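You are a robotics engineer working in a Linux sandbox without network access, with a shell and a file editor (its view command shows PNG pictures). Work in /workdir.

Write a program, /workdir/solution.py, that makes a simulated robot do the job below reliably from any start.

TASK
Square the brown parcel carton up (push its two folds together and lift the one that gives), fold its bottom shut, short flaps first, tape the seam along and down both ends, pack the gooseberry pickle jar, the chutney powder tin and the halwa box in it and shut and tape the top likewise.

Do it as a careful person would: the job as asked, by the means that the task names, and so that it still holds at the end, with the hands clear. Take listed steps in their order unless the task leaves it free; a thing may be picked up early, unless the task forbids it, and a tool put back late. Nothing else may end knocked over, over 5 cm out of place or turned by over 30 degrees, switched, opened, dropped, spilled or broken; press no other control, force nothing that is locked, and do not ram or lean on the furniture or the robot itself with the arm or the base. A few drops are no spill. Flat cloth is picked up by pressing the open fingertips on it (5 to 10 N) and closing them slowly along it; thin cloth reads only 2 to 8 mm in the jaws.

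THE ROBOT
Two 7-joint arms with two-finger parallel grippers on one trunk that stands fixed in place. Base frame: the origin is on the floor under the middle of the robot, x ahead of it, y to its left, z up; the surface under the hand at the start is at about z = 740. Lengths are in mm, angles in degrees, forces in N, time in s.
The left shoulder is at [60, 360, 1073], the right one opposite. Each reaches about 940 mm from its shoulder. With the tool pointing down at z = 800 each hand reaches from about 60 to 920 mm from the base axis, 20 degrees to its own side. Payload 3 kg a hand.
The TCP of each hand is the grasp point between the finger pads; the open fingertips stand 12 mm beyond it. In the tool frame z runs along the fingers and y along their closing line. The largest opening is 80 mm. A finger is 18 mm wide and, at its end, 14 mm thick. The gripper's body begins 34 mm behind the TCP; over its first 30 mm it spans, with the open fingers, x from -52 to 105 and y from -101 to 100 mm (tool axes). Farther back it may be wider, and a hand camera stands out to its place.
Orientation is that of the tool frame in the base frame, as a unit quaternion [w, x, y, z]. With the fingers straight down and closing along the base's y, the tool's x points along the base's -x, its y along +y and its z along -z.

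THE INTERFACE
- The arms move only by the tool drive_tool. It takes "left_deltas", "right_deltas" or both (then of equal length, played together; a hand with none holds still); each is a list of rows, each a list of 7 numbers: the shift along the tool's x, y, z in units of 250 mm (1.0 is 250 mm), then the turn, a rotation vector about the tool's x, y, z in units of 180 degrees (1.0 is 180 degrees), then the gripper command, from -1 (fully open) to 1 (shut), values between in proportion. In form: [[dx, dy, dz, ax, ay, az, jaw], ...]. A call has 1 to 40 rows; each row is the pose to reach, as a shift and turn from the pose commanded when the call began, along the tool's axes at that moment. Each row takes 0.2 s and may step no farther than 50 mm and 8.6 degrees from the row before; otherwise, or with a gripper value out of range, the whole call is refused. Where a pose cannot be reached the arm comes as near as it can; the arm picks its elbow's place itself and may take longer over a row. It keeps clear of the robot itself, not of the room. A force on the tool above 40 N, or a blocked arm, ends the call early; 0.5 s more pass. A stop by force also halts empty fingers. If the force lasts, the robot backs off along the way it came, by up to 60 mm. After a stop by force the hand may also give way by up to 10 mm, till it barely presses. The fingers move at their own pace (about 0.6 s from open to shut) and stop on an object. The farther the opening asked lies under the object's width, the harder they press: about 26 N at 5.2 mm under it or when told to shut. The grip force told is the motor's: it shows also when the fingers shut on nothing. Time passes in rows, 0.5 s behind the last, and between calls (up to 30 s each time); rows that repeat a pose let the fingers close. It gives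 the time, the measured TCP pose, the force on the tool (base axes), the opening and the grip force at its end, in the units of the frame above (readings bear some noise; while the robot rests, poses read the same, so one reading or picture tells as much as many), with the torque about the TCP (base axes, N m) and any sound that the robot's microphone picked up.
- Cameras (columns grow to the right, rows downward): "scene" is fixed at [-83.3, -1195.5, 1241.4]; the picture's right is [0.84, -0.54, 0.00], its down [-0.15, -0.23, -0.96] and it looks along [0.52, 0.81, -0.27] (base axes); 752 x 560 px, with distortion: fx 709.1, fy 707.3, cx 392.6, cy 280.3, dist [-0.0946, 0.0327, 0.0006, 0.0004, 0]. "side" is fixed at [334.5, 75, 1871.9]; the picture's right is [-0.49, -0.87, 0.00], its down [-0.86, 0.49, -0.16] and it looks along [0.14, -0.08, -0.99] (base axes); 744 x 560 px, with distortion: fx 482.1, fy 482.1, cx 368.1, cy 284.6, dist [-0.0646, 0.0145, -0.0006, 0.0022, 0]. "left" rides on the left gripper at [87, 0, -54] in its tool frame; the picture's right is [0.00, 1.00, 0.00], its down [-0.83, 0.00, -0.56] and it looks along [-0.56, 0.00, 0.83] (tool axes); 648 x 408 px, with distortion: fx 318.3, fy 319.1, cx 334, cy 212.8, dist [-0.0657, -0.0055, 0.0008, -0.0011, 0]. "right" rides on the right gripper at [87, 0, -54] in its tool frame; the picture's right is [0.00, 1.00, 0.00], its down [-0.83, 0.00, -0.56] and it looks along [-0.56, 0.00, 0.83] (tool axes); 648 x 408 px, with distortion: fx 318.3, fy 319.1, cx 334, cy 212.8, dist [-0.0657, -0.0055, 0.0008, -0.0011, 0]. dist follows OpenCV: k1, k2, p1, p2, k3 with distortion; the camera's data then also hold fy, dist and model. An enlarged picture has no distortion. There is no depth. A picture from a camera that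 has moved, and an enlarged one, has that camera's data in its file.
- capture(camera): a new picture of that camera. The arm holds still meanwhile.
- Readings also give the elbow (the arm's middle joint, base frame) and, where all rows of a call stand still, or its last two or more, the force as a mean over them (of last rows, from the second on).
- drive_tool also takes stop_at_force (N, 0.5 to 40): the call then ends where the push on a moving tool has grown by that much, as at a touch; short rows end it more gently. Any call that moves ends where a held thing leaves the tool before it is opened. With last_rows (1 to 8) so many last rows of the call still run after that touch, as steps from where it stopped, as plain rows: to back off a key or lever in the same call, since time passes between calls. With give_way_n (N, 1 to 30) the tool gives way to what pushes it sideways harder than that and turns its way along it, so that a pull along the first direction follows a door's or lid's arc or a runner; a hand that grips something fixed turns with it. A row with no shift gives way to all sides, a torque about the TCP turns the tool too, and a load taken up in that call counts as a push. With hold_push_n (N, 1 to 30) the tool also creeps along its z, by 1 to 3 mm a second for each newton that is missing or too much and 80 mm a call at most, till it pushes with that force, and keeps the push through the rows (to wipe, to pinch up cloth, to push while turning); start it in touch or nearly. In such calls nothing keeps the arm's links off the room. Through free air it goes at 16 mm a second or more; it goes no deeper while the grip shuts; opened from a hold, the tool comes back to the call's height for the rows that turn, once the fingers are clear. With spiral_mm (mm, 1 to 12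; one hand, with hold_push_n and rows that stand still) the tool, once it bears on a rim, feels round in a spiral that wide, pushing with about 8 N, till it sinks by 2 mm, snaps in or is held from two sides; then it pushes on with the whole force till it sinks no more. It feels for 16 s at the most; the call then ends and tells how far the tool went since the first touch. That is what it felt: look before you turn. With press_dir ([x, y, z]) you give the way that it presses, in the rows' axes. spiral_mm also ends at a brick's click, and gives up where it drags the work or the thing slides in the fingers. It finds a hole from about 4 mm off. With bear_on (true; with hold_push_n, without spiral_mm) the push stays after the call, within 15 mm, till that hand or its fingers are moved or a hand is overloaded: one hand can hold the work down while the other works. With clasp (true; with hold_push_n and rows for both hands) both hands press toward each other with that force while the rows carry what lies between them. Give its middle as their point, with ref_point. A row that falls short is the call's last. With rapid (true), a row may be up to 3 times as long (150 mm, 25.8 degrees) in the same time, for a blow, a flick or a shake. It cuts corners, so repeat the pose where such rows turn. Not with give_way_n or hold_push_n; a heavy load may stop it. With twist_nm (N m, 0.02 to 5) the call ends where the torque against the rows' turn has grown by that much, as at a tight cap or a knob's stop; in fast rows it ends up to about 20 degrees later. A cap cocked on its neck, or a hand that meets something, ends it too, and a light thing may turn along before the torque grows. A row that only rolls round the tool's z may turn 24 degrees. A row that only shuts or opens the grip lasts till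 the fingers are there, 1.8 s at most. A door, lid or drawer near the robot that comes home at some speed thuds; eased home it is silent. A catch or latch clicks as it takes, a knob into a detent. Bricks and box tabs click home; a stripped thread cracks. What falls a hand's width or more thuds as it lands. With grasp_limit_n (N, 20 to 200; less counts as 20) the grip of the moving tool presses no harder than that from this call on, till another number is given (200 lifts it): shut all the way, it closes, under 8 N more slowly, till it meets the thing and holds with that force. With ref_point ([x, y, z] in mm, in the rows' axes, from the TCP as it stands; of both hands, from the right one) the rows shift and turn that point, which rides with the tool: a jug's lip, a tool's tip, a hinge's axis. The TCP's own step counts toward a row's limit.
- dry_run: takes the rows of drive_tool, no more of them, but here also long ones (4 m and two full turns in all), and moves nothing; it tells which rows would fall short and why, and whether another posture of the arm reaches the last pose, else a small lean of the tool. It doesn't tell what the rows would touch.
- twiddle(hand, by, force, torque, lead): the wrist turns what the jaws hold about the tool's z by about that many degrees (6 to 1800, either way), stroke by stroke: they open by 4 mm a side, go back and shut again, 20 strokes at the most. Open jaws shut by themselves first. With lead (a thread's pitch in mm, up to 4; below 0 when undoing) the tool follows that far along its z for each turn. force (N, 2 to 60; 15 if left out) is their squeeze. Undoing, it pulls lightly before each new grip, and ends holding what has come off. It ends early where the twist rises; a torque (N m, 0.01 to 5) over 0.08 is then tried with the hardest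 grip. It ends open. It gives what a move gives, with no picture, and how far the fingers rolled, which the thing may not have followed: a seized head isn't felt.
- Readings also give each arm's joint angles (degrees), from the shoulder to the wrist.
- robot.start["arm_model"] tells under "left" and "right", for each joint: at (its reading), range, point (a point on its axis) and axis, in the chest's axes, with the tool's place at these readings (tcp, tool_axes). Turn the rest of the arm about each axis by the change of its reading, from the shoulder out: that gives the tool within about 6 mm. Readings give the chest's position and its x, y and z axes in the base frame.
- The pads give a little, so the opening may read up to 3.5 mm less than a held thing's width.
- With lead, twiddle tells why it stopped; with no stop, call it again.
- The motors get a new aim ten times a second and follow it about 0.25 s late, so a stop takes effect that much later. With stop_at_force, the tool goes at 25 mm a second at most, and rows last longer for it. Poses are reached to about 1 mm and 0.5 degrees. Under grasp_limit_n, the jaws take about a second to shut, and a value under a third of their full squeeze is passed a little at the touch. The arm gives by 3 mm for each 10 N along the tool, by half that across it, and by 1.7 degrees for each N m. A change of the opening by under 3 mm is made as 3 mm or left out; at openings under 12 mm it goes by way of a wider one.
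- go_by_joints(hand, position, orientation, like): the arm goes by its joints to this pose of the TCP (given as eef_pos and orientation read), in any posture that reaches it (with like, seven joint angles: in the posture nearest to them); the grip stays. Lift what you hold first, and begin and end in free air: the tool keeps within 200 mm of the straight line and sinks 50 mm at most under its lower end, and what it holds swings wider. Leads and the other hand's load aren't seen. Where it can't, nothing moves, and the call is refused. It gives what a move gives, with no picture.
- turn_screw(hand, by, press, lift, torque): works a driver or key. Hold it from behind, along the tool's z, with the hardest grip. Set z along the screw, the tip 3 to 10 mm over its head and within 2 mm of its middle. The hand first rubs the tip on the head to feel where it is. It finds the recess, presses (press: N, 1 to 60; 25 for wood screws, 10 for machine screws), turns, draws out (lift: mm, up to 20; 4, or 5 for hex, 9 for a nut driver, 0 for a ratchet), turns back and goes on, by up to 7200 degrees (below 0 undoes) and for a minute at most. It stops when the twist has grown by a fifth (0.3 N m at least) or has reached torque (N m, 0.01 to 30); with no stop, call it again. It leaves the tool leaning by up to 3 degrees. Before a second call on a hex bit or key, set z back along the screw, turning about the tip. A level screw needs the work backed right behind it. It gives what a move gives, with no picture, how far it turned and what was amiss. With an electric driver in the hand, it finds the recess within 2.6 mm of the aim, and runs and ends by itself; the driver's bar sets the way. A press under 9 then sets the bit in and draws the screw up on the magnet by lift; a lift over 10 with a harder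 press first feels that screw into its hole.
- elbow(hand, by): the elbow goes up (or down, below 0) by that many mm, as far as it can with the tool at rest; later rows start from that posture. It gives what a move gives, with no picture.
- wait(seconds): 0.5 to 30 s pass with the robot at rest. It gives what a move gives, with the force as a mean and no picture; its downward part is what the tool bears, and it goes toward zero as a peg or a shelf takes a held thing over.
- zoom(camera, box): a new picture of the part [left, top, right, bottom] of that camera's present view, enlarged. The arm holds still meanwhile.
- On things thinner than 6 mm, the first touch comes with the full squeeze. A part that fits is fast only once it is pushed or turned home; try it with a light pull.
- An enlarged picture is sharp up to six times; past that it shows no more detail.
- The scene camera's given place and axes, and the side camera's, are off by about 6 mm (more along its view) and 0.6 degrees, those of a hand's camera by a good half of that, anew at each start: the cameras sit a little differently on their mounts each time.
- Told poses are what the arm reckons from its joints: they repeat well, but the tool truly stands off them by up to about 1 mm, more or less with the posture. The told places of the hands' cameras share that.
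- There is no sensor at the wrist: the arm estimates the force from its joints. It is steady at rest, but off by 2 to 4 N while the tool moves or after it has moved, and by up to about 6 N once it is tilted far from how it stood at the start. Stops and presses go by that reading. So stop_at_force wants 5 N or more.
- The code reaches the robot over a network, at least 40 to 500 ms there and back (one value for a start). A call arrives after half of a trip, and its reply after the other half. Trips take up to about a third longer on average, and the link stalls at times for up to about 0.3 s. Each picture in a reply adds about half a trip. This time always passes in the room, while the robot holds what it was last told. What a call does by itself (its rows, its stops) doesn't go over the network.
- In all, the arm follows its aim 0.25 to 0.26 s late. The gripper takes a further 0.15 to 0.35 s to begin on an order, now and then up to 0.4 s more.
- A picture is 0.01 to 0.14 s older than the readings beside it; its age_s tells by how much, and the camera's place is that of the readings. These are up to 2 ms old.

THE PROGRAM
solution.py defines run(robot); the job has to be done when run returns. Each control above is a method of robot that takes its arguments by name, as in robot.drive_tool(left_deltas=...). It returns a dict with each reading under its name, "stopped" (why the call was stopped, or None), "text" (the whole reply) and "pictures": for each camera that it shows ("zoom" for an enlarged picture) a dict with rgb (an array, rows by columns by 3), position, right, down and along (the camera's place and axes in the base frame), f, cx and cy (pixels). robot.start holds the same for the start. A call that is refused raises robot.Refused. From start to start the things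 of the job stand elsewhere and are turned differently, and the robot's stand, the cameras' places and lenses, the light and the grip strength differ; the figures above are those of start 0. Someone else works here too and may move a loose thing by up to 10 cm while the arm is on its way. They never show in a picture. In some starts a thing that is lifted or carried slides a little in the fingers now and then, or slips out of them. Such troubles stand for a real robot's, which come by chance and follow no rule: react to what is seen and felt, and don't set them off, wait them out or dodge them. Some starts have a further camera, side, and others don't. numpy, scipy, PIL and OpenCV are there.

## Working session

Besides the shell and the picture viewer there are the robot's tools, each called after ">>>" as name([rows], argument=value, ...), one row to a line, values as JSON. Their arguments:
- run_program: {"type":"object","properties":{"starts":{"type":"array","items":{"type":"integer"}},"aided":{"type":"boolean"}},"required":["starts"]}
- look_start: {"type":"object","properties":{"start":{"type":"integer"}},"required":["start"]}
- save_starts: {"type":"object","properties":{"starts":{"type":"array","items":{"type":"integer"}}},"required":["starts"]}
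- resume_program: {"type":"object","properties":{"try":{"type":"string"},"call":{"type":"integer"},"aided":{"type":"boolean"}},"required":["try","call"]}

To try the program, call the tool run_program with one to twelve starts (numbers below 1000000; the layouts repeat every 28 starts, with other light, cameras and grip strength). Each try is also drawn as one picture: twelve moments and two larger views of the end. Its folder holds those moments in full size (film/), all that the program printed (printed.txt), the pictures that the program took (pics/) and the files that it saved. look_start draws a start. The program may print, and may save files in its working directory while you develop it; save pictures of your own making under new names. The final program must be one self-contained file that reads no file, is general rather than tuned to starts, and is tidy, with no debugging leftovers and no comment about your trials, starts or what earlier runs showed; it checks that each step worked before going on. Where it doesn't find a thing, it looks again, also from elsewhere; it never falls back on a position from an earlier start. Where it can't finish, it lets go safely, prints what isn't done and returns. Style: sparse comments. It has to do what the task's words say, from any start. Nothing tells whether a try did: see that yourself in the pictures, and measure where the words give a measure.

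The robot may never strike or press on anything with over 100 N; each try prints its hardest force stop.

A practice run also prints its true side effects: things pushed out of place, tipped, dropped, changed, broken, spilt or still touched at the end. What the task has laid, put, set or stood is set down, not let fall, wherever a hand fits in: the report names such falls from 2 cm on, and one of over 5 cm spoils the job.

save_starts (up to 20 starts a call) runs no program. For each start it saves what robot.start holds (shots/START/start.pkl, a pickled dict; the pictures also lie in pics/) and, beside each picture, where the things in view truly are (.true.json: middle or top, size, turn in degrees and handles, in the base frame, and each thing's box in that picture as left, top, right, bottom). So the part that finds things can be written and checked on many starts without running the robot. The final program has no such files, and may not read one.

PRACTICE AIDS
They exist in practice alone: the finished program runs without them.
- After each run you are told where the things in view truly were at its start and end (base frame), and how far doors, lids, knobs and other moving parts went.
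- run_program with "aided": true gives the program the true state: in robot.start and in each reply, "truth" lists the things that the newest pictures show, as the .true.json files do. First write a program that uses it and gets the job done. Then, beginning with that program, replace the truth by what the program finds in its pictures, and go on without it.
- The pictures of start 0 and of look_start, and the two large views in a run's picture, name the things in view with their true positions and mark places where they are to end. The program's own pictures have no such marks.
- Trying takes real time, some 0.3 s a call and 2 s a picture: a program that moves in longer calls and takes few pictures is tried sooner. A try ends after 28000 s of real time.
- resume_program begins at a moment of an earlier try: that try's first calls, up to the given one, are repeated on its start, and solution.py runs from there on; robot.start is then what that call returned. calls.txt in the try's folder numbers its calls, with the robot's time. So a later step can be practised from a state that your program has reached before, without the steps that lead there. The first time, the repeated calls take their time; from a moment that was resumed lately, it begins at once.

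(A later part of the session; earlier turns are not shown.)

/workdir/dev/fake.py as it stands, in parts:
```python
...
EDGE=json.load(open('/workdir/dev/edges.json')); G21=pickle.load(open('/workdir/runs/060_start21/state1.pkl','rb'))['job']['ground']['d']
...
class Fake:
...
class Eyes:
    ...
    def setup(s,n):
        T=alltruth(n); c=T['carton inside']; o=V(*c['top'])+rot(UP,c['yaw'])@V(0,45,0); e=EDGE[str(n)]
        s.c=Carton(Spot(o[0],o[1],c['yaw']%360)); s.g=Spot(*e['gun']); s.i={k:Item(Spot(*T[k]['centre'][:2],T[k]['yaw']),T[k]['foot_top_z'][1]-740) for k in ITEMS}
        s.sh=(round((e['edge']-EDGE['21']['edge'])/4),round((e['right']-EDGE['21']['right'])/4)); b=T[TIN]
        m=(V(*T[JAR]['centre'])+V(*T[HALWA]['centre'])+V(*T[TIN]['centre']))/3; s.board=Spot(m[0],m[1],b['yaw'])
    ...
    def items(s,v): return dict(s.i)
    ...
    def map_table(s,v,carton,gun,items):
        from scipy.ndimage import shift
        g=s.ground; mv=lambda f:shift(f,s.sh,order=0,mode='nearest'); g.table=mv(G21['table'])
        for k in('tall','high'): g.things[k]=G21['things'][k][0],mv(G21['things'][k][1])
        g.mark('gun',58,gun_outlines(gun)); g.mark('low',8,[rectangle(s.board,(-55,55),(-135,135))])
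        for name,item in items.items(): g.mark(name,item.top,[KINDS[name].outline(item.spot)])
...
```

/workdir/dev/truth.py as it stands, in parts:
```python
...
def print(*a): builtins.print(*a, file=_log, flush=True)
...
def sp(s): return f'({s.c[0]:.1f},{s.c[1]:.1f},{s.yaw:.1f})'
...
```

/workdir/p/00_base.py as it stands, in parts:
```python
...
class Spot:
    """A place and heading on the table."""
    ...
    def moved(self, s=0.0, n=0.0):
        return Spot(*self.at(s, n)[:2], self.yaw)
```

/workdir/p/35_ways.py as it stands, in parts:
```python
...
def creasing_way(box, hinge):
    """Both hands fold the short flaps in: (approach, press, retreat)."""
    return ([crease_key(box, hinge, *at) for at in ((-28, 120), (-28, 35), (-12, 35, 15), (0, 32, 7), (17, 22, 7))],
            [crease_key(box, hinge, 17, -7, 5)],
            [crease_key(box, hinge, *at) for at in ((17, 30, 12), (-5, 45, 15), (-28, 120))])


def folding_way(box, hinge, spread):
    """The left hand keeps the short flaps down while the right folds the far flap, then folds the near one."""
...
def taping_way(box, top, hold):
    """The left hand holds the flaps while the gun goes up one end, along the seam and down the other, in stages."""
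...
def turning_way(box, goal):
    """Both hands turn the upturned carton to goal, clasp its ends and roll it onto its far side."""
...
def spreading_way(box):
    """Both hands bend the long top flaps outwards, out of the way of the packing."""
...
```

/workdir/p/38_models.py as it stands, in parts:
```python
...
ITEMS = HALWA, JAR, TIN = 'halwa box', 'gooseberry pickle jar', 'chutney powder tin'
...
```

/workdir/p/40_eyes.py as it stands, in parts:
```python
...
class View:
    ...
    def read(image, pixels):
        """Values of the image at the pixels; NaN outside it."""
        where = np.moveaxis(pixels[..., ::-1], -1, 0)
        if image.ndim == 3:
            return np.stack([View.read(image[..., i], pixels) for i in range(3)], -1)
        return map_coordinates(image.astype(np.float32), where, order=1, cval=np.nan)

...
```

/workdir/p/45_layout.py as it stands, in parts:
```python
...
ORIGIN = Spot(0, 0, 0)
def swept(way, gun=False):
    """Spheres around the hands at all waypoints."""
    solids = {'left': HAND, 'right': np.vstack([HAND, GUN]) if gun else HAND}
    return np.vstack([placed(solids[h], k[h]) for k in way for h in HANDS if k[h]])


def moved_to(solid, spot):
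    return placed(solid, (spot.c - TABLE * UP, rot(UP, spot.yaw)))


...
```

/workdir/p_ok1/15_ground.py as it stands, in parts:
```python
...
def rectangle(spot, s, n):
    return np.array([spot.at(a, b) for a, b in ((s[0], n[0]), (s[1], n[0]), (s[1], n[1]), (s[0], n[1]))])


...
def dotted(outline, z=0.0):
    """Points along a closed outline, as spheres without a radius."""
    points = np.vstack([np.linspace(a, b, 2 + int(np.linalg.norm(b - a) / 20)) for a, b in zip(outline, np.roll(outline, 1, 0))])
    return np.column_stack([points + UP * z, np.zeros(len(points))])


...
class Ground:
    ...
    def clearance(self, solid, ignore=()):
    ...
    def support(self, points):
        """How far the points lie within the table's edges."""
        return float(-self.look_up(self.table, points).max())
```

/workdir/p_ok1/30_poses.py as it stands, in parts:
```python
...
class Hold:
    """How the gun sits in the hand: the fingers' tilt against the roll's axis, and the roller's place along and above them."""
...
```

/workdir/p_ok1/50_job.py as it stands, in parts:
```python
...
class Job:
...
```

```bash
cd /workdir && cat p/40_eyes.py
```

```text
# ---------------------------------------------------------------- vision

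def chroma(rgb):
    red, green, blue = np.moveaxis(np.log(rgb + 4.0), -1, 0)
    return blue - red, green - (red + blue) / 2


def opened(mask, size):
    return cv2.morphologyEx(mask.astype(np.uint8), cv2.MORPH_OPEN, np.ones((size, size), np.uint8)) > 0


class View:
    """One picture of a hand's camera. Colours are told by how they differ from the table's."""

    def __init__(self, hand, picture, mount):
        self.hand, self.rgb = hand, picture['rgb'].astype(np.float32)
        self.told = np.array(picture['position'], float), np.column_stack([picture[k] for k in ('right', 'down', 'along')])
        self.lens = np.array([[picture['f'], 0, picture['cx']], [0, picture.get('fy', picture['f']), picture['cy']], [0, 0, 1]])
        self.distortion = np.array(picture.get('dist', np.zeros(5)), float)
        self.remount(mount)
        smooth = cv2.GaussianBlur(self.rgb, (0, 0), 0.8)
        cool, green = chroma(smooth)
        light = smooth.mean(-1)
        table = (cool > 0.1) & (cool < 0.6) & (green > 0.02) & (light > 50)
        if table.mean() > 0.02:
            cool, green = cool - np.median(cool[table]), green - np.median(green[table])
        else:
            cool, green = cool - 0.27, green - 0.06
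        warm = (cool < -0.6) & (green > -0.1) & (light > 22)
        self.green = green
        self.masks = {'table': (cool > -0.16) & (cool < 0.3) & (green > -0.05) & (green < 0.1) & (light > 25),
                      'blue': (cool > 0.4) & (light > 25), 'card': warm & (green < 0.26),
                      'orange': warm & (cool < -1.1) & (green < 0.2), 'yellow': warm & (green > 0.22)}

    def remount(self, mount):
        """Correct the told place of the camera by a shift and a turn in its own axes."""
        self.origin = self.told[0] + self.told[1] @ mount[:3]
        self.axes = self.told[1] @ cv2.Rodrigues(np.radians(mount[3:]))[0]

    def pixels(self, points):
        local = (points - self.origin) @ self.axes
        depth = np.maximum(local[..., 2], 1e-3)
        x, y = np.clip(local[..., 0] / depth, -1.4, 1.4), np.clip(local[..., 1] / depth, -1.4, 1.4)
        (k1, k2, p1, p2), r = self.distortion[:4], x * x + y * y
        gain = 1 + k1 * r + k2 * r * r
        x, y = x * gain + 2 * p1 * x * y + p2 * (r + 2 * x * x), y * gain + p1 * (r + 2 * y * y) + 2 * p2 * x * y
        return np.stack([x * self.lens[0, 0] + self.lens[0, 2], y * self.lens[1, 1] + self.lens[1, 2]], -1)

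    def sights(self, pixels):
        """Directions of the pixels in the camera's axes."""
        if not len(pixels):
            return np.empty((0, 3))
        flat = cv2.undistortPoints(np.array(pixels, float)[:, None], self.lens, self.distortion)[:, 0]
        sights = np.column_stack([flat, np.ones(len(flat))])
        return sights / np.linalg.norm(sights, axis=1, keepdims=True)

    @staticmethod
    def read(image, pixels):
        """Values of the image at the pixels; NaN outside it."""
        where = np.moveaxis(pixels[..., ::-1], -1, 0)
        if image.ndim == 3:
            return np.stack([View.read(image[..., i], pixels) for i in range(3)], -1)
        return map_coordinates(image.astype(np.float32), where, order=1, cval=np.nan)

    def share(self, colour, points):
        return self.read(self.masks[colour], self.pixels(points))

    def card_edge(self):
        """Pixels, to a fraction, where card borders on the table."""
        card, table = (self.masks[colour].astype(np.float32) for colour in ('card', 'table'))
        field = cv2.GaussianBlur(card - table, (0, 0), 1.5)
        inner = field > 0
        rows, columns = np.nonzero(inner & (cv2.erode(inner.astype(np.uint8), np.eye(3, dtype=np.uint8) | 1) == 0))
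        pixels = np.column_stack([columns, rows]).astype(float)
        inward = np.column_stack([g[rows, columns] for g in np.gradient(field)[::-1]])
        inward /= np.linalg.norm(inward, axis=1, keepdims=True) + 1e-9
        keep = (self.read(card, pixels + 2 * inward) > 0.9) & (self.read(table, pixels - 4 * inward) > 0.9)
        pixels, inward, offsets = pixels[keep], inward[keep], np.arange(-4, 2.1, 0.5)
        profile = self.read(self.rgb[..., 0] - self.rgb[..., 2], pixels[:, None] + offsets[:, None] * inward[:, None])
        level = np.clip((profile - profile[:, :1]) / (profile[:, -1:] - profile[:, :1] + 1e-6), 0, 1)
        return pixels + (offsets[-1] + 0.25 - 0.5 * level.sum(1))[:, None] * inward


def miss_distance(origin, rays, panels):
    """By how much each ray passes the nearest panel; negative where it meets one."""
    middles, axes, halves = panels
    along = np.einsum('rk,pak->rpa', rays, axes)
    start = np.einsum('pk,pak->pa', origin - middles, axes)
    a, b = np.roll(along, 1, 2), np.roll(along, 2, 2)
    apart = abs(np.roll(start, 1, 1) * b - np.roll(start, 2, 1) * a) - np.roll(halves, 1, 1) * abs(b) - np.roll(halves, 2, 1) * abs(a)
    return (apart / (np.hypot(a, b) + 1e-9)).max(2).min(1)


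def set_out(points, places):
    """The points of a thing at each of the places (x, y, yaw)."""
    c, s = np.cos(np.radians(places[:, 2:])), np.sin(np.radians(places[:, 2:]))
    x, y, z = points[:, 0], points[:, 1], points[:, 2]
    return np.stack([places[:, :1] + c * x - s * y, places[:, 1:2] + s * x + c * y, np.broadcast_to(TABLE + z, (len(places), len(z)))], -1)


def places_about(spot, reach, step, yaws):
    offsets = np.arange(-(reach // step), reach // step + 1) * step
    return np.array([(spot.c[0] + x, spot.c[1] + y, yaw) for x in offsets for y in offsets for yaw in yaws], float)


def likeness(views, colour, inside, outside, places):
    """How well the colour covers the points inside, and spares those outside, with the thing at each place."""
    scores = np.full((len(views), len(places)), np.nan)
    for score, view in zip(scores, views):
        middle = view.share(colour, set_out(inside[::len(inside) // 4], places))
        score[np.isfinite(middle).all(1)] = 0
        likely = np.nansum(middle, 1) > 1
        covered, spilt = (view.share(colour, set_out(points, places[likely])) for points in (inside, outside))
        score[likely] = np.where(np.isfinite(covered).mean(1) > 0.7, np.nan_to_num(covered, nan=0.5).mean(1)
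                                 - np.nan_to_num(spilt).sum(1) / max(1, len(outside)), np.nan)
    return np.nansum(scores, 0) / np.maximum(np.isfinite(scores).sum(0), min(2, len(views)) * 0.65)


def match(views, colour, rim, z, places):
    """Scores of the places for a coloured top face with this rim."""
    inside, outside = (np.vstack([rim[:, :3] + rim[:, 3:] * d for d in ds]) + UP * z for ds in ((-4, -11), (9,)))
    return likeness(views, colour, inside, outside, places)


def trace(views, rim, spot, z):
    """Fit the rim at height z to the colour edges beside it. Returns the place and the share of edges that agree."""
    state = V(*spot.c[:2], spot.yaw)

    def posed(state):
        turn = rot(UP, state[2])
        return rim[:, :3] @ turn.T + V(state[0], state[1], TABLE + z), rim[:, 3:] @ turn.T

    def misses(state):
        points, normals = posed(state)
        out = []
        for view, chosen, rays in edges:
            hits = view.origin + rays * ((points[chosen, 2] - view.origin[2]) / rays[:, 2])[:, None]
            out.append(((hits - points[chosen]) * normals[chosen]).sum(1))
        return np.concatenate(out + [(state - first) * V(0.01, 0.01, 0.02)])

    first = state
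    for reach in (8, 5, 3):
        points, normals = posed(state)
        offsets, edges = np.arange(-reach, reach + 0.1, 0.25), []
        for view in views:
            pixels = view.pixels(points[:, None] + offsets[:, None] * normals[:, None])
            change = gaussian_filter1d(view.read(view.rgb, pixels), 3, axis=1, order=1, mode='nearest')
            strength = np.linalg.norm(change, axis=2) * (1 - 0.4 * (offsets / reach) ** 2)
            facing = ((view.origin - points) * normals).sum(1) / (view.origin[2] - points[:, 2])
            chosen = np.flatnonzero(np.isfinite(strength).all(1) & (facing < 0.1))
            edges.append((view, chosen, view.sights(pixels[chosen, strength[chosen].argmax(1)]) @ view.axes.T))
        state = least_squares(misses, state, loss='cauchy', f_scale=0.8).x
    left = abs(misses(state)[:-3])
    return Spot(*state), float((left < 1.5).sum() / max(len(left), 0.4 * len(rim)))


class Eyes:
    def __init__(self, rig, ground):
        self.rig, self.ground = rig, ground
        self.mounts = {h: np.zeros(6) for h in HANDS}

    def take(self, hands=HANDS):
        self.rig.send('wait', seconds=0.5)
        return [View(h, self.rig.robot.capture(camera=h)['pictures'][h], self.mounts[h]) for h in hands]

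    @staticmethod
    def seek_carton(views, guess, reach, turn):
        """The guess, moved to where card best covers it."""
        middles, axes, halves = dataclasses.replace(guess, spot=Spot(0, 0, 0)).panels()
        inside = np.vstack([middles + (axes[:, 0] * (halves[:, :1] - 4) * a + axes[:, 1] * (halves[:, 1:2] - 4) * b)
                            for a, b in ((0, 0), (-1, -1), (-1, 1), (1, -1), (1, 1), (0, -1), (0, 1))]) - TABLE * UP
        spot = guess.spot
        for step, turn_step in ((20, 8), (6, 2)):
            places = places_about(spot, reach, step, spot.yaw + np.arange(-(turn // turn_step), turn // turn_step + 1) * turn_step)
            away = np.linalg.norm(places - V(*guess.spot.c[:2], guess.spot.yaw), axis=1)
            spot, reach, turn = Spot(*places[np.argmax(likeness(views, 'card', inside, inside[:0], places) - 5e-5 * away)]), 18, 6
        return dataclasses.replace(guess, spot=spot)

    def fit_carton(self, views, guess, slack, calibrate=False):
        """Fit the carton's silhouette; slack is how far angle, short and long may be off. Also returns the share that agrees."""
        data = []
        for view in views:
            rows, columns = np.nonzero(cv2.erode(view.masks['table'].astype(np.uint8), np.ones((5, 5), np.uint8))[::7, ::7])
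            edge, bare = view.sights(view.card_edge()[::2]), view.sights(7 * np.column_stack([columns, rows]))
            data.append([sights[miss_distance(view.origin, sights @ view.axes.T, guess.panels()) < near]
                         for sights, near in ((edge, 45), (bare, 25))])
        first = np.r_[guess.spot.c[:2], guess.spot.yaw, guess.angle, guess.short, guess.long, np.zeros(12 * calibrate)]
        spread = np.r_[100, 100, 30, slack, np.tile([2.5, 2.5, 2.5, 0.25, 0.25, 0.25], 2 * calibrate)]

        def carton(state):
            return dataclasses.replace(guess, spot=Spot(*state[:3]), angle=state[3], short=state[4], long=state[5])

        def misses(state):
            panels, edges, bare = carton(state).panels(), [], []
            for view, sights in zip(views, data):
                if calibrate:
                    view.remount(state[6:].reshape(2, 6)[HANDS.index(view.hand)])
                edges.append(miss_distance(view.origin, sights[0] @ view.axes.T, panels))
                bare.append(np.minimum(miss_distance(view.origin, sights[1] @ view.axes.T, panels), 0))
            return np.concatenate(edges), np.concatenate(bare)

        def costs(state, scale):
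            miss = np.concatenate(misses(state))
            return np.r_[scale * np.sign(miss) * np.sqrt(np.log1p((miss / scale) ** 2)), 4 * (state - first) / spread]

        state = first
        for scale in (6, 1.5):
            state = least_squares(costs, state, args=(scale,), x_scale=np.minimum(spread, 2), diff_step=None, max_nfev=15).x
        edges, bare = misses(state)
        if calibrate:
            self.mounts = dict(zip(HANDS, state[6:].reshape(2, 6)))
        good, bad = (abs(edges) < 3).sum(), 3 * (bare < -4).sum() + ((abs(edges) > 3) & (edges < 12)).sum()
        return carton(state), float(good / max(good + bad, 60))

    def carton(self, views, guesses, slack=(15, 20, 20)):
        """The carton as seen, starting from the guess that suits best; or None."""
        fits = []
        for seeking, guess in itertools.product((False, True), guesses):
            fits.append(self.fit_carton(views, self.seek_carton(views, guess, 140, 48) if seeking else guess, slack))
            if fits[-1][1] > 0.87:
                break
        found, agreeing = max(fits, key=lambda fit: fit[1])
        return found if agreeing > 0.7 else None

    @staticmethod
    def seam_taped(views, carton):
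        """Whether the whole seam is more orange than the card beside it."""
        points = np.array([[carton.spot.at(s, n, carton.hinge + 6) for n in (-14, -8, 8, 14, -50, -40, 40, 50)] for s in range(-92, 93, 8)])
        cool = np.array([chroma(view.read(view.rgb, view.pixels(points)))[0] for view in views])
        contrast = np.nan_to_num(cool[..., 4:].mean(-1) - cool[..., :4].mean(-1)).max(0)
        print('seam', contrast.min().round(2), np.median(contrast).round(2))  #dev
        return contrast.min() > 0.2

    @staticmethod
    def gun(views, about, reach, yaws, least):
        places = places_about(about, reach, 8, yaws)
        inside = GUN_RIM[:, :3] - 7 * GUN_RIM[:, 3:]
        scores = likeness(views, 'blue', inside, inside[:0], places) * likeness(views, 'card', GUN_ROLL, inside[:0], places)
        spot, agreeing = trace(views, GUN_RIM, Spot(*places[scores.argmax()]), 0)
        print('gun', scores.max(), agreeing)  #dev
        return spot if scores.max() > least and agreeing > 0.6 else None

    @staticmethod
    def hold(view, pose):
        """How the gun sits in the hand at this pose, from the outline of its handle; or None."""
        def misses(state):
            roller, axes = Hold(*state).place(pose)
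            handle = (roller + axes @ V(-233.5, 33, 0))[None], axes.T[None], V(57, 5.3, 8)[None]
            return miss_distance(view.origin, rays, handle) - 6

        blue = opened(view.masks['blue'], 5).astype(np.uint8)
        rays = view.sights(np.argwhere(blue > cv2.erode(blue, None))[:, ::-1]) @ view.axes.T
        state = first = V(*dataclasses.astuple(Hold()))
        rays = rays[misses(first) < 25]
        for scale in (8, 3, 1):
            state = least_squares(lambda s: np.r_[misses(s), 0.3 * (s - first)], state, loss='cauchy', f_scale=scale).x
        print('hold', state, (abs(misses(state)) < 1.5).sum(), len(rays))  #dev
        if (abs(misses(state)) < 1.5).sum() < max(100, 0.45 * len(rays)):
            return None
        state[1] -= np.clip(state[1] - first[1], -3, 3)
        return Hold(*state)

    @staticmethod
    def item(views, name, about, reach, others=()):
        """The item near the spot about, or None; others are the spots of items that are not meant."""
        kind = KINDS[name]
        places = places_about(about, reach, 5, kind.yaws)
        for other in others:
            places = places[np.linalg.norm(places[:, :2] - other.c[:2], axis=1) > 35]
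        scores = match(views, kind.colour, kind.rim, kind.height + 6, places)
        best = np.argmax(scores - 0.15 / reach * np.linalg.norm(places[:, :2] - about.c[:2], axis=1))
        spot = trace(views, kind.rim, Spot(*places[best]), kind.height + 6)[0]
        beside = set_out(kind.rim[:, :3] + 6 * kind.rim[:, 3:], V(*spot.c[:2], spot.yaw)[None])[0]
        on_table = np.nan_to_num([view.share('table', beside) for view in views]).max(0).mean()
        top = kind.height + BOARD * (on_table < 0.45)
        spot, agreeing = trace(views, kind.rim, spot, top)
        print('item', name[:5], scores[best].round(2), round(agreeing, 2), on_table.round(2))  #dev
        return Item(spot, top) if scores[best] > 0.4 and agreeing > 0.5 else None

    @staticmethod
    def inside(views, name, spot):
        """Whether one of the views shows the item's top near this spot in the carton."""
        kind = KINDS[name]
        score = max(match([view], kind.colour, kind.rim, kind.height + FLOOR, places_about(spot, 20, 5, kind.yaws)).max() for view in views)
        print('inside', name[:5], score)  #dev
        return score > 0.5

    def items(self, views):
        """All items that can be found. The jar's lid is the greener of the two."""
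        found = {}
        for name in KINDS:
            item = self.item(views, name, Spot(600, 160, 0), 300, [other.spot for other in found.values()])
            if item:
                found[name] = item
        if JAR in found and TIN in found:
            def green(item):
                lid = disc(16)[:, :3] + item.spot.at(0, 0, item.top)
                return np.nanmedian([view.read(view.green, view.pixels(lid)) for view in views])

            found[TIN], found[JAR] = sorted((found[JAR], found[TIN]), key=green)
        return found

    def map_table(self, views, carton, gun, items):
        """Enter the table's edges and whatever else stands on it in the map."""
        ground, points = self.ground, self.ground.points()
        free = opened(np.any([view.share('table', points) > 0.9 for view in views], 0), 4)
        flat = ground.fill([rectangle(carton.spot, (-112, 252), (-133, 133))])
        labels = cv2.connectedComponents((free | flat).astype(np.uint8))[1]
        free &= labels == labels[flat][0]
        ground.table = ground.distance(ground.fill([cv2.boxPoints(cv2.minAreaRect(points[free][:, :2].astype(np.float32)))]))
        ground.mark('gun', 58, gun_outlines(gun))
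        for name, item in items.items():
            ground.mark(name, item.top, [KINDS[name].outline(item.spot)])
        rest = opened((ground.table < -12) & ~free & ~flat & (ground.things['gun'][1] > 25), 4)
        tall = opened(rest & (np.min([ground.things[name][1] for name in items], 0) > 70), 9)
        ground.things['low'] = 8, ground.distance(rest)
        ground.things['tall'] = 130, ground.distance(tall)
        ground.things['high'] = 270, np.maximum(ground.distance(tall), 70 - ground.distance(free))
```

```bash
cd /workdir && cat dev/m_full.py dev/mk.sh last.sh dev/fake.py dev/build.py; ls dev
```

```text
def freeze(o):
    if isinstance(o,dict): return {k:freeze(v) for k,v in o.items() if k!='pictures'}
    if isinstance(o,(list,tuple)): return type(o)(freeze(v) for v in o)
    if type(o).__name__ in ('Spot','Carton','Item','Arm','Ground','Hold'): return {'__c':type(o).__name__,'d':freeze(o.__dict__)}
    return o
def thaw(o):
    if isinstance(o,dict) and '__c' in o: x=object.__new__(globals()[o['__c']]); x.__dict__.update(thaw(o['d'])); return x
    if isinstance(o,dict): return {k:thaw(v) for k,v in o.items()}
    if isinstance(o,(list,tuple)): return type(o)(thaw(v) for v in o)
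    return o
QLOG=[]
class Proxy:
    def __init__(s,robot,n): s.r,s.n,s.start,s.Refused,s.T,s.t,s.shots=robot,n,robot.start,robot.Refused,{},0,[]; s.fresh={}
    def __getattr__(s,name):
        def f(**k):
            s.n+=1
            try: r=getattr(s.r,name)(**k)
            except s.Refused as e: print(f'   #{s.n} REFUSED {name}: {e}',k.get('hand',''),V(*k.get('like',[])).round(),V(*k.get('position',[])).round()); raise
            s.t=r.get('t',s.t)
            if name in('drive_tool','go_by_joints'): QLOG.append((name,k,{a:b for a,b in r.items() if 'joint a' in a or 'eef' in a or 'orient' in a or a=='stopped'}))
            if name=='dry_run':
                if 'short' in r['text']: print(f'   #{s.n} dry',r['text'][:330].replace('\n',' '))
                return r
            if name=='capture':
                t=tdict(r.get('truth') or []); s.T.update(t); s.fresh.update(t)
                s.shots.append(dict(n=s.n,hand=k['camera'],pic=r['pictures'][k['camera']],truth=t))
            elif name!='wait':
                s.fresh={}
                heard=' '.join(l for l in r['text'].split('\n') if l.startswith('heard'))
                if r['stopped'] or heard and VERBOSE is not None or VERBOSE or name=='go_by_joints':
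                    rows=len(k.get('left_deltas') or k.get('right_deltas') or [])
                    print(f"   #{s.n} t{s.t:.0f} {name[:5]} {k.get('hand','')} {rows} L{V(*r['left_ft_force'])} {r['left_grip_width']:.0f} R{V(*r['right_ft_force'])} {r['right_grip_width']:.0f} {heard} {(r['stopped'] or '')[:90]}"+(f" q{V(*r[k['hand']+'_joint angles']).round()}" if 'hand' in k else ''))
            return r
        return f
def derr(a,b): d=a.c-b.c; return f'({d@b.e:.1f},{d@b.n:.1f},{wrap(a.yaw-b.yaw):.1f})'
def spy(job,px):
    eyes=job.eyes; fit,gun,item=eyes.fit_carton,eyes.gun,eyes.item
    def fit2(views,guess,*a,**k):
        c,q=fit(views,guess,*a,**k); o=f'  #{px.n} fit {cs(c)} q{q:.2f} from{derr(guess.spot,c.spot)}'
        try: t=true_carton(px.fresh,guess); o+=f' err{derr(c.spot,t.spot)} true th{t.angle:.0f} {"up" if t.standing else "ly"} {flaps(px.fresh)}'
        except Exception as e: pass
        px.shots[-1].setdefault('fits',[]).append(freeze((guess,c,q,len(views),dict(eyes.mounts)))); print(o); return c,q
    def gun2(*a,**k):
        g=gun(*a,**k); x=px.fresh.get('blue tape gun')
        print(f'  #{px.n} gun',g and sp(g),x and g and derr(g,Spot(*x['centre'][:2],x['yaw']))); return g
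    def item2(views,name,*a,**k):
        i=item(views,name,*a,**k); x=px.fresh.get(name)
        print(f'  #{px.n} {name[:5]}',i and (sp(i.spot),i.top),x and i and (derr(i.spot,Spot(*x['centre'][:2],x['yaw'])),x['foot_top_z'][1]-740)); return i
    eyes.fit_carton,eyes.gun,eyes.item=fit2,gun2,item2
def run(robot):
    first=0; px=Proxy(robot,0); t0=time.time()
    if RESUME:
        st=pickle.load(open(RESUME,'rb')); first=st['step']; px.n=st['n']; px.start=dict(st['start'],**{k:v for k,v in robot.start.items() if k not in('arm_model',)})
    job=Job(px)
    if RESUME:
        d=thaw(st['job']); job.ground.__dict__.update(d.pop('ground').__dict__); job.__dict__.update(d); job.rig.__dict__.update(thaw(st['rig'])); job.eyes.mounts=st['mounts']
    spy(job,px)
    try:
        for i,(name,step,test) in enumerate(job.steps()):
            if i<first: continue
            pickle.dump(dict(step=i,n=px.n,start=freeze(px.start),mounts=job.eyes.mounts,job=freeze({k:v for k,v in job.__dict__.items() if k not in('rig','eyes','views')}),
                             rig=freeze({k:getattr(job.rig,k) for k in('aim','load')})),open(f'state{i}.pkl','wb'))
            if i>LAST: break
            print(f'== {i} {name} #{px.n} t{px.t:.0f} real{time.time()-t0:.0f}'); job.perform(step,test)
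            if i==0: print('  work',sp(job.work))
    except Exception as e: print(traceback.format_exc()[-700:])
    print(f'== end #{px.n} t{px.t:.0f} real{time.time()-t0:.0f}')
    pickle.dump(px.shots,open('shots2.pkl','wb')); pickle.dump(QLOG,open('qlog.pkl','wb'))
def peek(job,tag='',cams=('side',)):
    px=job.rig.robot; px.fresh={}
    for c in cams: px.capture(camera=c)
    try: t=true_carton(px.fresh,job.carton); o=f'{derr(t.spot,job.carton.spot)} th{t.angle:.0f} {flaps(px.fresh)}'
    except Exception: o='?'
    print(f'  #{px.n} {tag} {o} L{job.rig.force("left")} {job.rig.opening("left"):.0f} R{job.rig.force("right")} {job.rig.opening("right"):.0f}')

def true_hold(job):
    x=job.rig.robot.fresh.get('blue tape gun')
    if not x or not x.get('handles'): return None
    p,R=job.rig.pose('right'); c,h=R.T@(V(*x['centre'])-p),R.T@(V(*x['handles'][0])-p)
    d=c-h; tilt=math.degrees(math.atan2(d[2],-d[0])); H=Hold(tilt); g=H.tool@c
    H.along,H.above=g[0]+143.5,g[2]; H.y=(g[1],(H.tool@h)[1]); return H
def hs(H): return H and f'hold({H.tilt:.1f},{H.along:.1f},{H.above:.1f})'+(f' y{V(*H.y)}' if hasattr(H,'y') else '')
def loc(job,H):
    p,R=job.rig.pose('right'); b=job.carton.spot; d=p+R@H.tool.T@H.roller-b.c; return f'({d@b.e:.0f},{d@b.n:.0f},{d[2]-job.carton.hinge-6:.0f})'
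def st(job,tag,cams=('right',)):
    b=job.carton.spot; rig=job.rig; px=rig.robot; T=V(*rig.reply['right_torque'])@b.n; w=rig.opening('right'); F={h:V(rig.force(h)@b.e,rig.force(h)@b.n,rig.force(h)[2]) for h in HANDS}; px.fresh={}
    for c in cams: px.capture(camera=c)
    try: t=true_carton(px.fresh,job.carton); o=f'{derr(t.spot,b)} {flaps({k:v for k,v in px.fresh.items() if ("back " in k or "front " in k) and ("top" in k)==job.carton.shut})}'
    except Exception: o=''
    H=true_hold(job); px.shots[-1]['hold']=freeze(H)
    print(f"  #{px.n} {tag} R{loc(job,H or Hold())} FR{F['right']} FL{F['left']} T{T:.2f} w{w:.1f} {hs(H)} {o} {rig.heard.replace('heard: ','')}"); rig.heard=''
    return H
def keep(job,name,step):
    rig=job.rig
    pickle.dump(dict(step=step,n=rig.robot.n,start=freeze(rig.robot.start),mounts=job.eyes.mounts,job=freeze({k:v for k,v in job.__dict__.items() if k not in('rig','eyes','views')}),rig=freeze({k:getattr(rig,k) for k in('aim','load')})),open(f'state{name}.pkl','wb'))

def note(self,tag):
    if NOTES: h=self.rig.heard; st(self,f'{tag} {hs(self.hold)[4:]}'); self.rig.heard=h
NOTES=1
Job.note=note
#!/bin/bash
# mk.sh last [verbose] [run-folder step] [experiment]
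cd /workdir; python3 dev/build.py dev/m_full.py
R=None; [ -n "$3" ] && R="'/workdir/runs/$3/state$4.pkl'" && python3 -c "import pickle;print('call',pickle.load(open($R,'rb'))['n'])"
echo "LAST,VERBOSE,RESUME=$1,${2:-0},$R" >> solution.py
[ -n "$5" ] && cat $5 >> solution.py; python3 -c "compile(open('solution.py').read(),'s','exec')"
#!/bin/bash
d=$(ls -d /workdir/runs/* | sort | tail -1); echo $d
cat $d/log.txt 2>/dev/null | cut -c1-${1:-230}
import glob,pickle,json,sys
src=''.join(open(f).read() for f in sorted(glob.glob('/workdir/p/*.py')) if '40_' not in f)
exec(src); exec(open('/workdir/dev/truth.py').read().replace("_log = open('log.txt', 'w')","_log=sys.stdout"))
from multiprocessing import Pool
EDGE=json.load(open('/workdir/dev/edges.json')); G21=pickle.load(open('/workdir/runs/060_start21/state1.pkl','rb'))['job']['ground']['d']
def alltruth(s):
    T={}
    for f in glob.glob(f'/workdir/shots/{s}/pics/*.true.json'): T.update(tdict(json.load(open(f))['things']))
    return T
class Fake:
    class Refused(Exception): pass
    def __init__(s,n):
        s.start=pickle.load(open(f'/workdir/shots/{n}/start.pkl','rb')); s.arms={h:Arm(s.start,h) for h in HANDS}
        s.q={h:V(*s.start[h+'_joint angles']) for h in HANDS}; s.cmd={h:s.arms[h].forward(s.q[h])[:2] for h in HANDS}; s.t=0; s.w=20; s.reset()
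    def reset(s): s.m={h:99 for h in HANDS}; s.g=999; s.c=999; s.j=''; s.jg=999; s.tab=999; s.t0=s.t
    def reply(s):
        r={'stopped':None,'text':'heard: rip, snap','t':s.t}
        for h in HANDS:
            p,R=s.cmd[h]; x,y,z,w=Rotation.from_matrix(R).as_quat()
            r.update({h+'_eef_pos':p,h+'_orientation':[w,x,y,z],h+'_joint angles':s.q[h],h+'_grip_width':s.w,h+'_ft_force':[0,0,0]})
        return r
    def check(s,jump=False):
        B={h:s.job.rig.solid(h,s.q[h]) for h in HANDS}; g=gap(B['left'],B['right'])
        if jump: s.jg=min(s.jg,g)
        elif g<s.g: s.g=g; s.at=f'{s.cmd["left"][0].round()}{s.cmd["right"][0].round()}'
        for h in HANDS: s.c=min(s.c,s.job.ground.clearance(B[h][6:],s.ignore))
    def drive_tool(s,**k):
        base=dict(s.cmd); rows={h:k[h+'_deltas'] for h in HANDS if h+'_deltas' in k}
        for i in range(len(next(iter(rows.values())))):
            for h in rows:
                r=np.array(rows[h][i]); p,R=base[h]; s.cmd[h]=(p+R@r[:3]*250,R@cv2.Rodrigues(r[3:6]*math.pi)[0])
                s.q[h],m=s.arms[h].solve(s.q[h],s.cmd[h],relax=1); s.m[h]=min(s.m[h],m)
            s.t+=.2
            if i%2==0: s.check()
        s.t+=.7; return s.reply()
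    def dry_run(s,**k):
        q=dict(s.q); at=dict(s.cmd); rows={h:k[h+'_deltas'] for h in HANDS if h+'_deltas' in k}; out={}
        for i in range(len(next(iter(rows.values())))):
            for h in rows:
                r=np.array(rows[h][i]); p,R=s.cmd[h]; to=(p+R@r[:3]*250,R@cv2.Rodrigues(r[3:6]*math.pi)[0])
                for pose in between(at[h],to,row_count(at[h],to,45,8)):
                    q[h],m=s.arms[h].solve(q[h],pose,relax=1)
                    if m<.5: A=s.arms[h]; out.setdefault(h,f'{h} hand would fall short {i}j{np.minimum(q[h]-A.low,A.high-q[h]).argmin()+1}')
                at[h]=to
            a,b=[s.arms[h].body(q[h]) for h in HANDS]
            if min(gap(a[:LINKS],b),gap(a,b[:LINKS]))<15: out.setdefault('o',f'other arm {i}')
        if out: s.j+='['+' '.join(v[0]+v.split()[-1] for v in out.values())+']'
        return {'text':' '.join(out.values())}
    def wait(s,seconds): s.t+=seconds; return s.reply()
    def go_by_joints(s,hand,position,orientation,like):
        q0=s.q[hand]; w,x,y,z=orientation; s.j+=hand[0]
        for t in np.linspace(0,1,12): s.q[hand]=q0+(V(*like)-q0)*t; s.check(True)
        s.cmd[hand]=(V(*position),Rotation.from_quat([x,y,z,w]).as_matrix()); s.t+=4; return s.reply()
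class Eyes:
    def __init__(s,rig,ground): s.rig,s.ground=rig,ground
    def setup(s,n):
        T=alltruth(n); c=T['carton inside']; o=V(*c['top'])+rot(UP,c['yaw'])@V(0,45,0); e=EDGE[str(n)]
        s.c=Carton(Spot(o[0],o[1],c['yaw']%360)); s.g=Spot(*e['gun']); s.i={k:Item(Spot(*T[k]['centre'][:2],T[k]['yaw']),T[k]['foot_top_z'][1]-740) for k in ITEMS}
        s.sh=(round((e['edge']-EDGE['21']['edge'])/4),round((e['right']-EDGE['21']['right'])/4)); b=T[TIN]
        m=(V(*T[JAR]['centre'])+V(*T[HALWA]['centre'])+V(*T[TIN]['centre']))/3; s.board=Spot(m[0],m[1],b['yaw'])
    def take(s,hands=HANDS): return [None]*len(hands)
    def hold(s,*a): return None
    def seek_carton(s,*a): return s.c
    def fit_carton(s,v,guess,*a,**k): return guess,1
    def carton(s,v,guess,*a,**k): return guess[0]
    def seam_taped(s,*a): return True
    def inside(s,*a): return True
    def gun(s,v,about,reach,*a,**k): return s.g if reach>200 else about
    def items(s,v): return dict(s.i)
    def item(s,v,name,*a,**k): return s.i[name]
    def map_table(s,v,carton,gun,items):
        from scipy.ndimage import shift
        g=s.ground; mv=lambda f:shift(f,s.sh,order=0,mode='nearest'); g.table=mv(G21['table'])
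        for k in('tall','high'): g.things[k]=G21['things'][k][0],mv(G21['things'][k][1])
        g.mark('gun',58,gun_outlines(gun)); g.mark('low',8,[rectangle(s.board,(-55,55),(-135,135))])
        for name,item in items.items(): g.mark(name,item.top,[KINDS[name].outline(item.spot)])
Job.note=lambda *a:None
def one(n):
    out=[]; r=Fake(n); job=Job(r); r.job=job; job.eyes.setup(n); r.ignore=[]
    global print
    print=lambda *a:None
    for i,(name,step,test) in enumerate(job.steps()):
        if i>LAST: break
        r.step=i; r.reset(); r.w=KINDS[name[9:]].width if 'pack' in name else 20; r.ignore=['gun'] if 'tape' in name else [name[9:]]; t=time.time(); c0=job.carton
        try: step(); job.look()
        except Failed as e: out.append(f'{n}  {name} FAILED {e} {r.j}'); break
        try: test()
        except Failed as e: out.append(f'  {name} FAILED {e}'); break
        if i==1: out.append(f'{n}: flat{sp(c0.spot)} -> {sp(job.carton.spot.moved(-60))} work{sp(job.work)} edge {EDGE[str(n)]["edge"]:.0f}')
        bad=r.j.count('[')>BAD or min(r.m.values())<0 or r.g<(5 if 'long' in name else 12 if 'tape' in name else 30) or r.c<10 or r.jg<30
        if bad or VERB: out.append(f'  {i:2d} {name[:18]:18s} L{r.m["left"]:4.0f} R{r.m["right"]:4.0f} gap{r.g:4.0f} room{r.c:4.0f} jumps {r.j:5s} {r.jg:4.0f}  {r.at if r.g<35 else ""}')
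    return '\n'.join(out)
if __name__=='__main__':
    VERB='-v' in sys.argv; BAD=0 if '-j' in sys.argv else 1; LAST=([int(a[2:]) for a in sys.argv if a.startswith('-l')] or [99])[0]
    N=[int(a) for a in sys.argv[1:] if a.isdigit()] or range(28)
    with Pool(2) as p:
        for o in p.imap(one,N): builtins.print(o,flush=True)
import sys,glob,re
# build.py final | build.py main.py [skip-prefixes...]
files=sorted(glob.glob('/workdir/p/*.py'))
if sys.argv[1]=='final':
    src=''.join(open(f).read() for f in files); src=''.join(l for l in src.splitlines(True) if '#dev' not in l)
else:
    src=''.join(open(f).read() for f in files if not any('/'+k in f for k in sys.argv[2:]))+open('/workdir/dev/truth.py').read()+open(sys.argv[1]).read()
compile(src,'solution.py','exec'); open('/workdir/solution.py','w').write(src); print(len(src.splitlines()),'lines')
build.py
col.py
ed.py
edges.json
fake.py
g1.py
geo.py
guns.json
h1.py
m_full.py
m_jump.py
m_survey.py
mk.sh
pv.py
s1.py
s10.py
s11.py
s12.py
s13.py
s2.py
s3.py
s4.py
s5.py
s6.py
s7.py
s8.py
s9.py
scan.py
t1.py
t2.py
tp.py
truth.py
v1.py
v2.py
v3.py
w1.py
x.py
```

```bash
cd /workdir && cat dev/s13.py; cat dev/truth.py; cat dev/edges.json | head -c 1500; nproc
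```

```text
exec(open('/workdir/dev/fake.py').read().split("if __name__")[0])
r=Fake(21); job=Job(r); rig=job.rig; r.job=job
def best(way,hands=HANDS,apart=False):
    T=tracks(way); C={}
    for h in hands:
        A=rig.arms[h]; C[h]=[(min(A.follow(qs[0],T[h])[1],30),qs) for w,qs,ch in rig.postures(h,T[h])[:4]]
    o=[max([c[0] for c in C[h]],default=-99) for h in hands]
    if apart:
        B={h:[[rig.arms[h].body(q) for q in qs] for m,qs in C[h] if m>0] for h in hands}
        o.append(max([min(min(gap(p[:LINKS],q),gap(p,q[:LINKS])) for p,q in zip(a,b)) for a in B['left'] for b in B['right']],default=-99))
    return '/'.join(f'{x:3.0f}' for x in o)
def one(a):
    box=Spot(*a)
    return f"{a} crease {best(sum(creasing_way(box,168),[]))} {best(sum(creasing_way(box,99),[]))} tape {best(sum(taping_way(box,174,Hold()).values(),[]),apart=True)} turn {best(turning_way(box,Spot(*box.at(20)[:2],265)))}"
if __name__=='__main__':
    with Pool(2) as p:
        for o in p.imap(one,eval(sys.argv[1])): builtins.print(o,flush=True)


# ---- dev: truth-backed eyes
import pickle, builtins, os, sys, time, traceback
np.set_printoptions(precision=1, suppress=True, linewidth=200)
_log = open('log.txt', 'w')
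def print(*a): builtins.print(*a, file=_log, flush=True)
def tdict(t): return {x['name'].replace('brown parcel ', ''): x for x in t}
def cfit(T, th=None):
    w=[x['now'] if 'back' not in n else 180-x['now'] for n,x in T.items() if 'wall' in n]
    th=w[0] if w else (th or 90); d=140*V(cosd(th),0,sind(th)); n=V(-sind(th),0,cosd(th)); A,B=V(-100,0,0),V(100,0,0)
    M={'left wall':A+d,'right wall':B,'back wall':B+d}; P,Q=[],[]
    for e,g in(('bottom',-1),('top',1)):
        M.update({f'front {e} flap':V(0,51*g,-1.3),f'back {e} flap':d+V(0,51*g,1.9),f'left {e} flap':A+d/2+1.7*n+V(0,47*g,0),f'right {e} flap':B+d/2-1.7*n+V(0,47*g,0)})
    for k,v in M.items():
        if 'carton '+k in T:
            x=T['carton '+k]; P.append(v); Q.append(x['pivot'])
            if 'wall' in k: P.append(v+V(0,-100,0)); Q.append(V(*x['pivot'])+100*V(*x['axis']))
    if 'carton' in T: P.append(V(0,0,-1.3)); Q.append(T['carton']['centre'])
    P,Q=np.array(P,float),np.array(Q,float)
    R=Rotation.align_vectors(Q-Q.mean(0),P-P.mean(0))[0].as_matrix()
    return Q.mean(0)-R@P.mean(0),R,th
def flaps(T): return ' '.join(f"{''.join(w[0] for w in n.split()[1:3])}={x['now']:.0f}" for n,x in sorted(T.items()) if 'now' in x and 'wall' not in n)
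def true_carton(T, guess):
    o,R,th=cfit(T,guess.angle); yaw=azimuth(R[:,0])%360; standing=abs(R[2,1])>.7
    mid=o+R@V(70*cosd(th),0,70*sind(th))
    c=mid if standing or R[2,2]<0 else o
    end='top' if guess.shut else 'bottom'
    f=lambda names,d:float(np.mean([T[f'carton {n} {end} flap']['now'] for n in names if f'carton {n} {end} flap' in T] or [d]))
    return dataclasses.replace(guess,spot=Spot(c[0],c[1],yaw),angle=th,standing=standing,short=f(('left','right'),guess.short),long=f(('front','back'),guess.long))
def sp(s): return f'({s.c[0]:.1f},{s.c[1]:.1f},{s.yaw:.1f})'
def cs(c): return f'{sp(c.spot)} th{c.angle:.0f} {"up" if c.standing else "ly"} s{c.short:.0f} l{c.long:.0f}'
def true_ground(ground,T,edge):
    P=ground.points(); ground.table=ground.distance((P[...,0]>edge)&(P[...,1]>-770)&(P[...,1]<520))
    g=T['blue tape gun']; gun=Spot(*g['centre'][:2],g['yaw']); ground.mark('gun',58,gun_outlines(gun))
    b=T['food board']; ground.mark('board',8,[rectangle(Spot(*b['centre'][:2],b['yaw']),(-55,55),(-135,135))])
    far=P[...,0]>edge+np.where(P[...,1]<-200,385,420)
    ground.things['far']=130,ground.distance(far); ground.things['high']=270,ground.distance(far&(P[...,1]<-200))+80
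    items={}
    for n in ITEMS:
        x=T[n]; s=Spot(*x['centre'][:2],x['yaw']); items[n]=Item(s,x['foot_top_z'][1]-740,x['size'][1])
        ground.mark(n,items[n].top,[rectangle(s,(-40,40),(-20,20)) if 'box' in n else circle(s.c,27.5)])
    return gun,items
{"0": {"edge": 288.0, "right": -704.0, "gun": [518.0, -354.0, 17.0]}, "1": {"edge": 250, "right": -885, "gun": [460.0, -538.0, 10.0]}, "2": {"edge": 392.0, "right": -808.0, "gun": [597.0, -544.0, 13.0]}, "3": {"edge": 356.0, "right": -880.0, "gun": [568.0, -503.0, 22.0]}, "4": {"edge": 388.0, "right": -680.0, "gun": [594.0, -433.0, 13.0]}, "5": {"edge": 388.0, "right": -724.0, "gun": [581.0, -390.0, 9.0]}, "6": {"edge": 292.0, "right": -824.0, "gun": [494, -535, 19]}, "7": {"edge": 400.0, "right": -744.0, "gun": [619.0, -463.0, -13.0]}, "8": {"edge": 408.0, "right": -736.0, "gun": [620.0, -380.0, 10.0]}, "9": {"edge": 392.0, "right": -776.0, "gun": [593, -505, 10]}, "10": {"edge": 396.0, "right": -784.0, "gun": [617.0, -482.0, 24.0]}, "11": {"edge": 396, "right": -690, "gun": [599, -422, 1]}, "12": {"edge": 305, "right": -870, "gun": [513.0, -588.0, 9.0]}, "13": {"edge": 444.0, "right": -804.0, "gun": [655.0, -458.0, 7.0]}, "14": {"edge": 360, "right": -870, "gun": [570.0, -580.0, 10.0]}, "15": {"edge": 396.0, "right": -724.0, "gun": [620.2351469353629, -439.65629707756136, 6.077645612399465]}, "16": {"edge": 340.0, "right": -840.0, "gun": [567.0, -530.0, 35.0]}, "17": {"edge": 404.0, "right": -820.0, "gun": [613.3145002922711, -552.5998722611253, 4.498952567037846]}, "18": {"edge": 356.0, "right": -760.0, "gun": [562.70055395878, -484.85189607383063, 6.497693790841714]}, "19": {"edge": 508.0, "right": -664.0, "gun": [720.0, -380.0, 10.0]}, "20": {"edge": 448.0, "right": -7842
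```

```bash
cd /workdir && export OMP_NUM_THREADS=1 && cat > dev/s14.py <<'EOF'
exec(open('/workdir/dev/fake.py').read().split("if __name__")[0])
foot = dotted(rectangle(ORIGIN, (-104, 104), (-74, 74)))
stand = dotted(rectangle(ORIGIN, (-130, 130), (-80, 80)))
parts=dict(stand=(stand,[]),spread=(swept(spreading_way(ORIGIN)),['gun']),turn=(swept(turning_way(ORIGIN, ORIGIN.moved(40))),['gun']),tapeB=(swept(sum(taping_way(ORIGIN, 174, Hold()).values(), []), gun=True),['gun']),
 crease=(swept(sum(creasing_way(ORIGIN, 99), [])),['gun',*ITEMS]),fold=(swept(folding_way(ORIGIN, 99, True)),['gun',*ITEMS]),tapeT=(swept(sum(taping_way(ORIGIN, 106, Hold()).values(), []), gun=True),['gun',*ITEMS]))
for n in map(int,sys.argv[2:]):
    r=Fake(n); job=Job(r); job.eyes.setup(n); e=job.eyes; e.map_table(None,e.c,e.g,e.i); g=job.ground
    builtins.print(n,'edge',EDGE[str(n)]['edge'],'board',sp(e.board),{k[:3]:sp(v.spot) for k,v in e.i.items()})
    for a in eval(sys.argv[1]):
        s=Spot(*a); o=[]
        for k,(sol,ign) in parts.items():
            m=moved_to(sol,s); c=g.clearance(m,ign)
            if c<25: o.append(f"{k} {c:.0f} "+min((t for t in g.things if t not in ign),key=lambda t:g.clearance(m,[u for u in g.things if u!=t]))[:4])
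        builtins.print('   ',a,f'sup {g.support(moved_to(foot,s)):.0f}',' | '.join(o))
EOF
python3 dev/s14.py "[(440,-100,240),(460,-60,238),(460,-100,238),(460,-130,238),(460,-170,238),(480,-130,236),(500,-130,232),(500,-170,232)]" 1 6 12 23 21; python3 dev/s14.py "[(540,-100,229),(550,-130,228),(560,-150,228),(570,-120,227),(580,-115,226),(590,-115,226)]" 24 19 26
```

```text
1 edge 250 board (597.0,96.0,-1.0) {'hal': '(598.0,186.0,-1.0)', 'goo': '(596.0,6.0,-1.0)', 'chu': '(597.0,96.0,-1.0)'}
    (440, -100, 240) sup 88 stand -8 low | turn -17 goos | tapeT 12 high
    (460, -60, 238) sup 108 stand -26 goos | turn -17 goos | fold 17 tall | tapeT 11 high
    (460, -100, 238) sup 108 stand -8 low | turn -7 goos | fold 21 tall | tapeT 3 high
    (460, -130, 238) sup 108 stand -8 low | turn -5 goos | fold 22 tall | tapeT 8 high
    (460, -170, 238) sup 108 turn -13 tall
    (480, -130, 236) sup 124 stand -8 low | turn -11 tall | fold 18 tall | tapeT 2 high
    (500, -130, 232) sup 140 stand -8 low | spread 10 tall | turn -31 tall | crease 10 tall | fold 17 tall | tapeT -2 high
    (500, -170, 232) sup 140 stand 4 low | turn -54 tall | crease 7 tall | tapeT 14 high
6 edge 292.0 board (503.0,120.7,139.0) {'hal': '(444.0,52.0,139.0)', 'goo': '(562.0,189.0,139.0)', 'chu': '(503.0,121.0,139.0)'}
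    (440, -100, 240) sup 44 stand -22 halw | turn -3 halw
    (460, -60, 238) sup 64 stand -20 halw | turn -7 chut
    (460, -100, 238) sup 64 stand -17 halw | turn -7 chut
    (460, -130, 238) sup 64 stand -11 halw | turn -3 halw
    (460, -170, 238) sup 64 stand 4 low | turn -1 halw
    (480, -130, 236) sup 80 stand -6 low | turn -3 halw
    (500, -130, 232) sup 96 stand 20 low | turn -18 tall
    (500, -170, 232) sup 96 turn -34 tall
12 edge 305 board (563.0,46.7,38.0) {'hal': '(508.0,118.0,38.0)', 'goo': '(618.0,-25.0,38.0)', 'chu': '(563.0,47.0,38.0)'}
    (440, -100, 240) sup 32 stand -8 low | turn -34 goos
    (460, -60, 238) sup 52 stand -14 chut | turn -34 goos
    (460, -100, 238) sup 52 stand -8 low | turn -18 goos
    (460, -130, 238) sup 52 stand -8 low | turn -16 goos
    (460, -170, 238) sup 52 stand 14 low | turn -2 goos
    (480, -130, 236) sup 68 stand -8 low | turn -5 goos
    (500, -130, 232) sup 84 stand -8 low | turn -7 chut
    (500, -170, 232) sup 84 stand -6 low | turn -7 chut
23 edge 356.0 board (502.0,144.0,-157.0) {'hal': '(538.0,61.0,-157.0)', 'goo': '(466.0,227.0,-157.0)', 'chu': '(502.0,144.0,-157.0)'}
    (440, -100, 240) sup -24 stand -8 low | turn 7 halw
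    (460, -60, 238) sup -4 stand -20 halw | turn -9 chut
    (460, -100, 238) sup -4 stand -8 low | turn 6 chut
    (460, -130, 238) sup -4 stand 4 low | turn 13 halw
    (460, -170, 238) sup -4 turn 17 halw
    (480, -130, 236) sup 16 stand -4 low | turn 0 halw
    (500, -130, 232) sup 32 stand -8 low | turn -3 halw
    (500, -170, 232) sup 32 stand 22 low | turn 2 halw
21 edge 312.0 board (529.0,295.0,59.0) {'hal': '(452.0,341.0,59.0)', 'goo': '(606.0,249.0,59.0)', 'chu': '(529.0,295.0,59.0)'}
    (440, -100, 240) sup 24 turn 9 tall
    (460, -60, 238) sup 44 turn -5 tall
    (460, -100, 238) sup 44 turn -21 tall
    (460, -130, 238) sup 44 turn -21 tall
    (460, -170, 238) sup 44 turn -16 tall
    (480, -130, 236) sup 60 turn -31 tall
    (500, -130, 232) sup 76 turn -33 tall
    (500, -170, 232) sup 76 turn -29 tall
24 edge 448.0 board (599.0,176.7,158.0) {'hal': '(566.0,93.0,158.0)', 'goo': '(632.0,260.0,158.0)', 'chu': '(599.0,177.0,158.0)'}
    (540, -100, 229) sup -24 stand -8 low | turn -3 halw
    (550, -130, 228) sup -16 stand 20 low | turn 0 halw
    (560, -150, 228) sup -4 turn -0 tall
    (570, -120, 227) sup 8 stand 4 low | turn 0 halw
    (580, -115, 226) sup 20 stand 9 low | turn -0 tall
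    (590, -115, 226) sup 28 stand 14 low | turn -8 tall
19 edge 508.0 board (793.0,288.0,13.0) {'hal': '(773.0,376.0,13.0)', 'goo': '(813.0,200.0,13.0)', 'chu': '(793.0,288.0,13.0)'}
    (540, -100, 229) sup -84 
    (550, -130, 228) sup -76 
    (560, -150, 228) sup -64 
    (570, -120, 227) sup -56 turn 20 tall
    (580, -115, 226) sup -44 turn 8 tall
    (590, -115, 226) sup -36 turn 1 tall
26 edge 484.0 board (721.0,41.0,-81.0) {'hal': '(810.0,56.0,-80.0)', 'goo': '(632.0,26.0,-80.0)', 'chu': '(721.0,41.0,-81.0)'}
    (540, -100, 229) sup -60 stand -8 low | turn 2 chut
    (550, -130, 228) sup -52 stand -8 low | turn 7 goos
    (560, -150, 228) sup -40 stand -8 low | turn -6 goos
    (570, -120, 227) sup -32 stand -8 low | turn -4 goos
    (580, -115, 226) sup -20 stand -18 goos | turn -8 goos
    (590, -115, 226) sup -12 stand -22 goos | turn -11 goos
```

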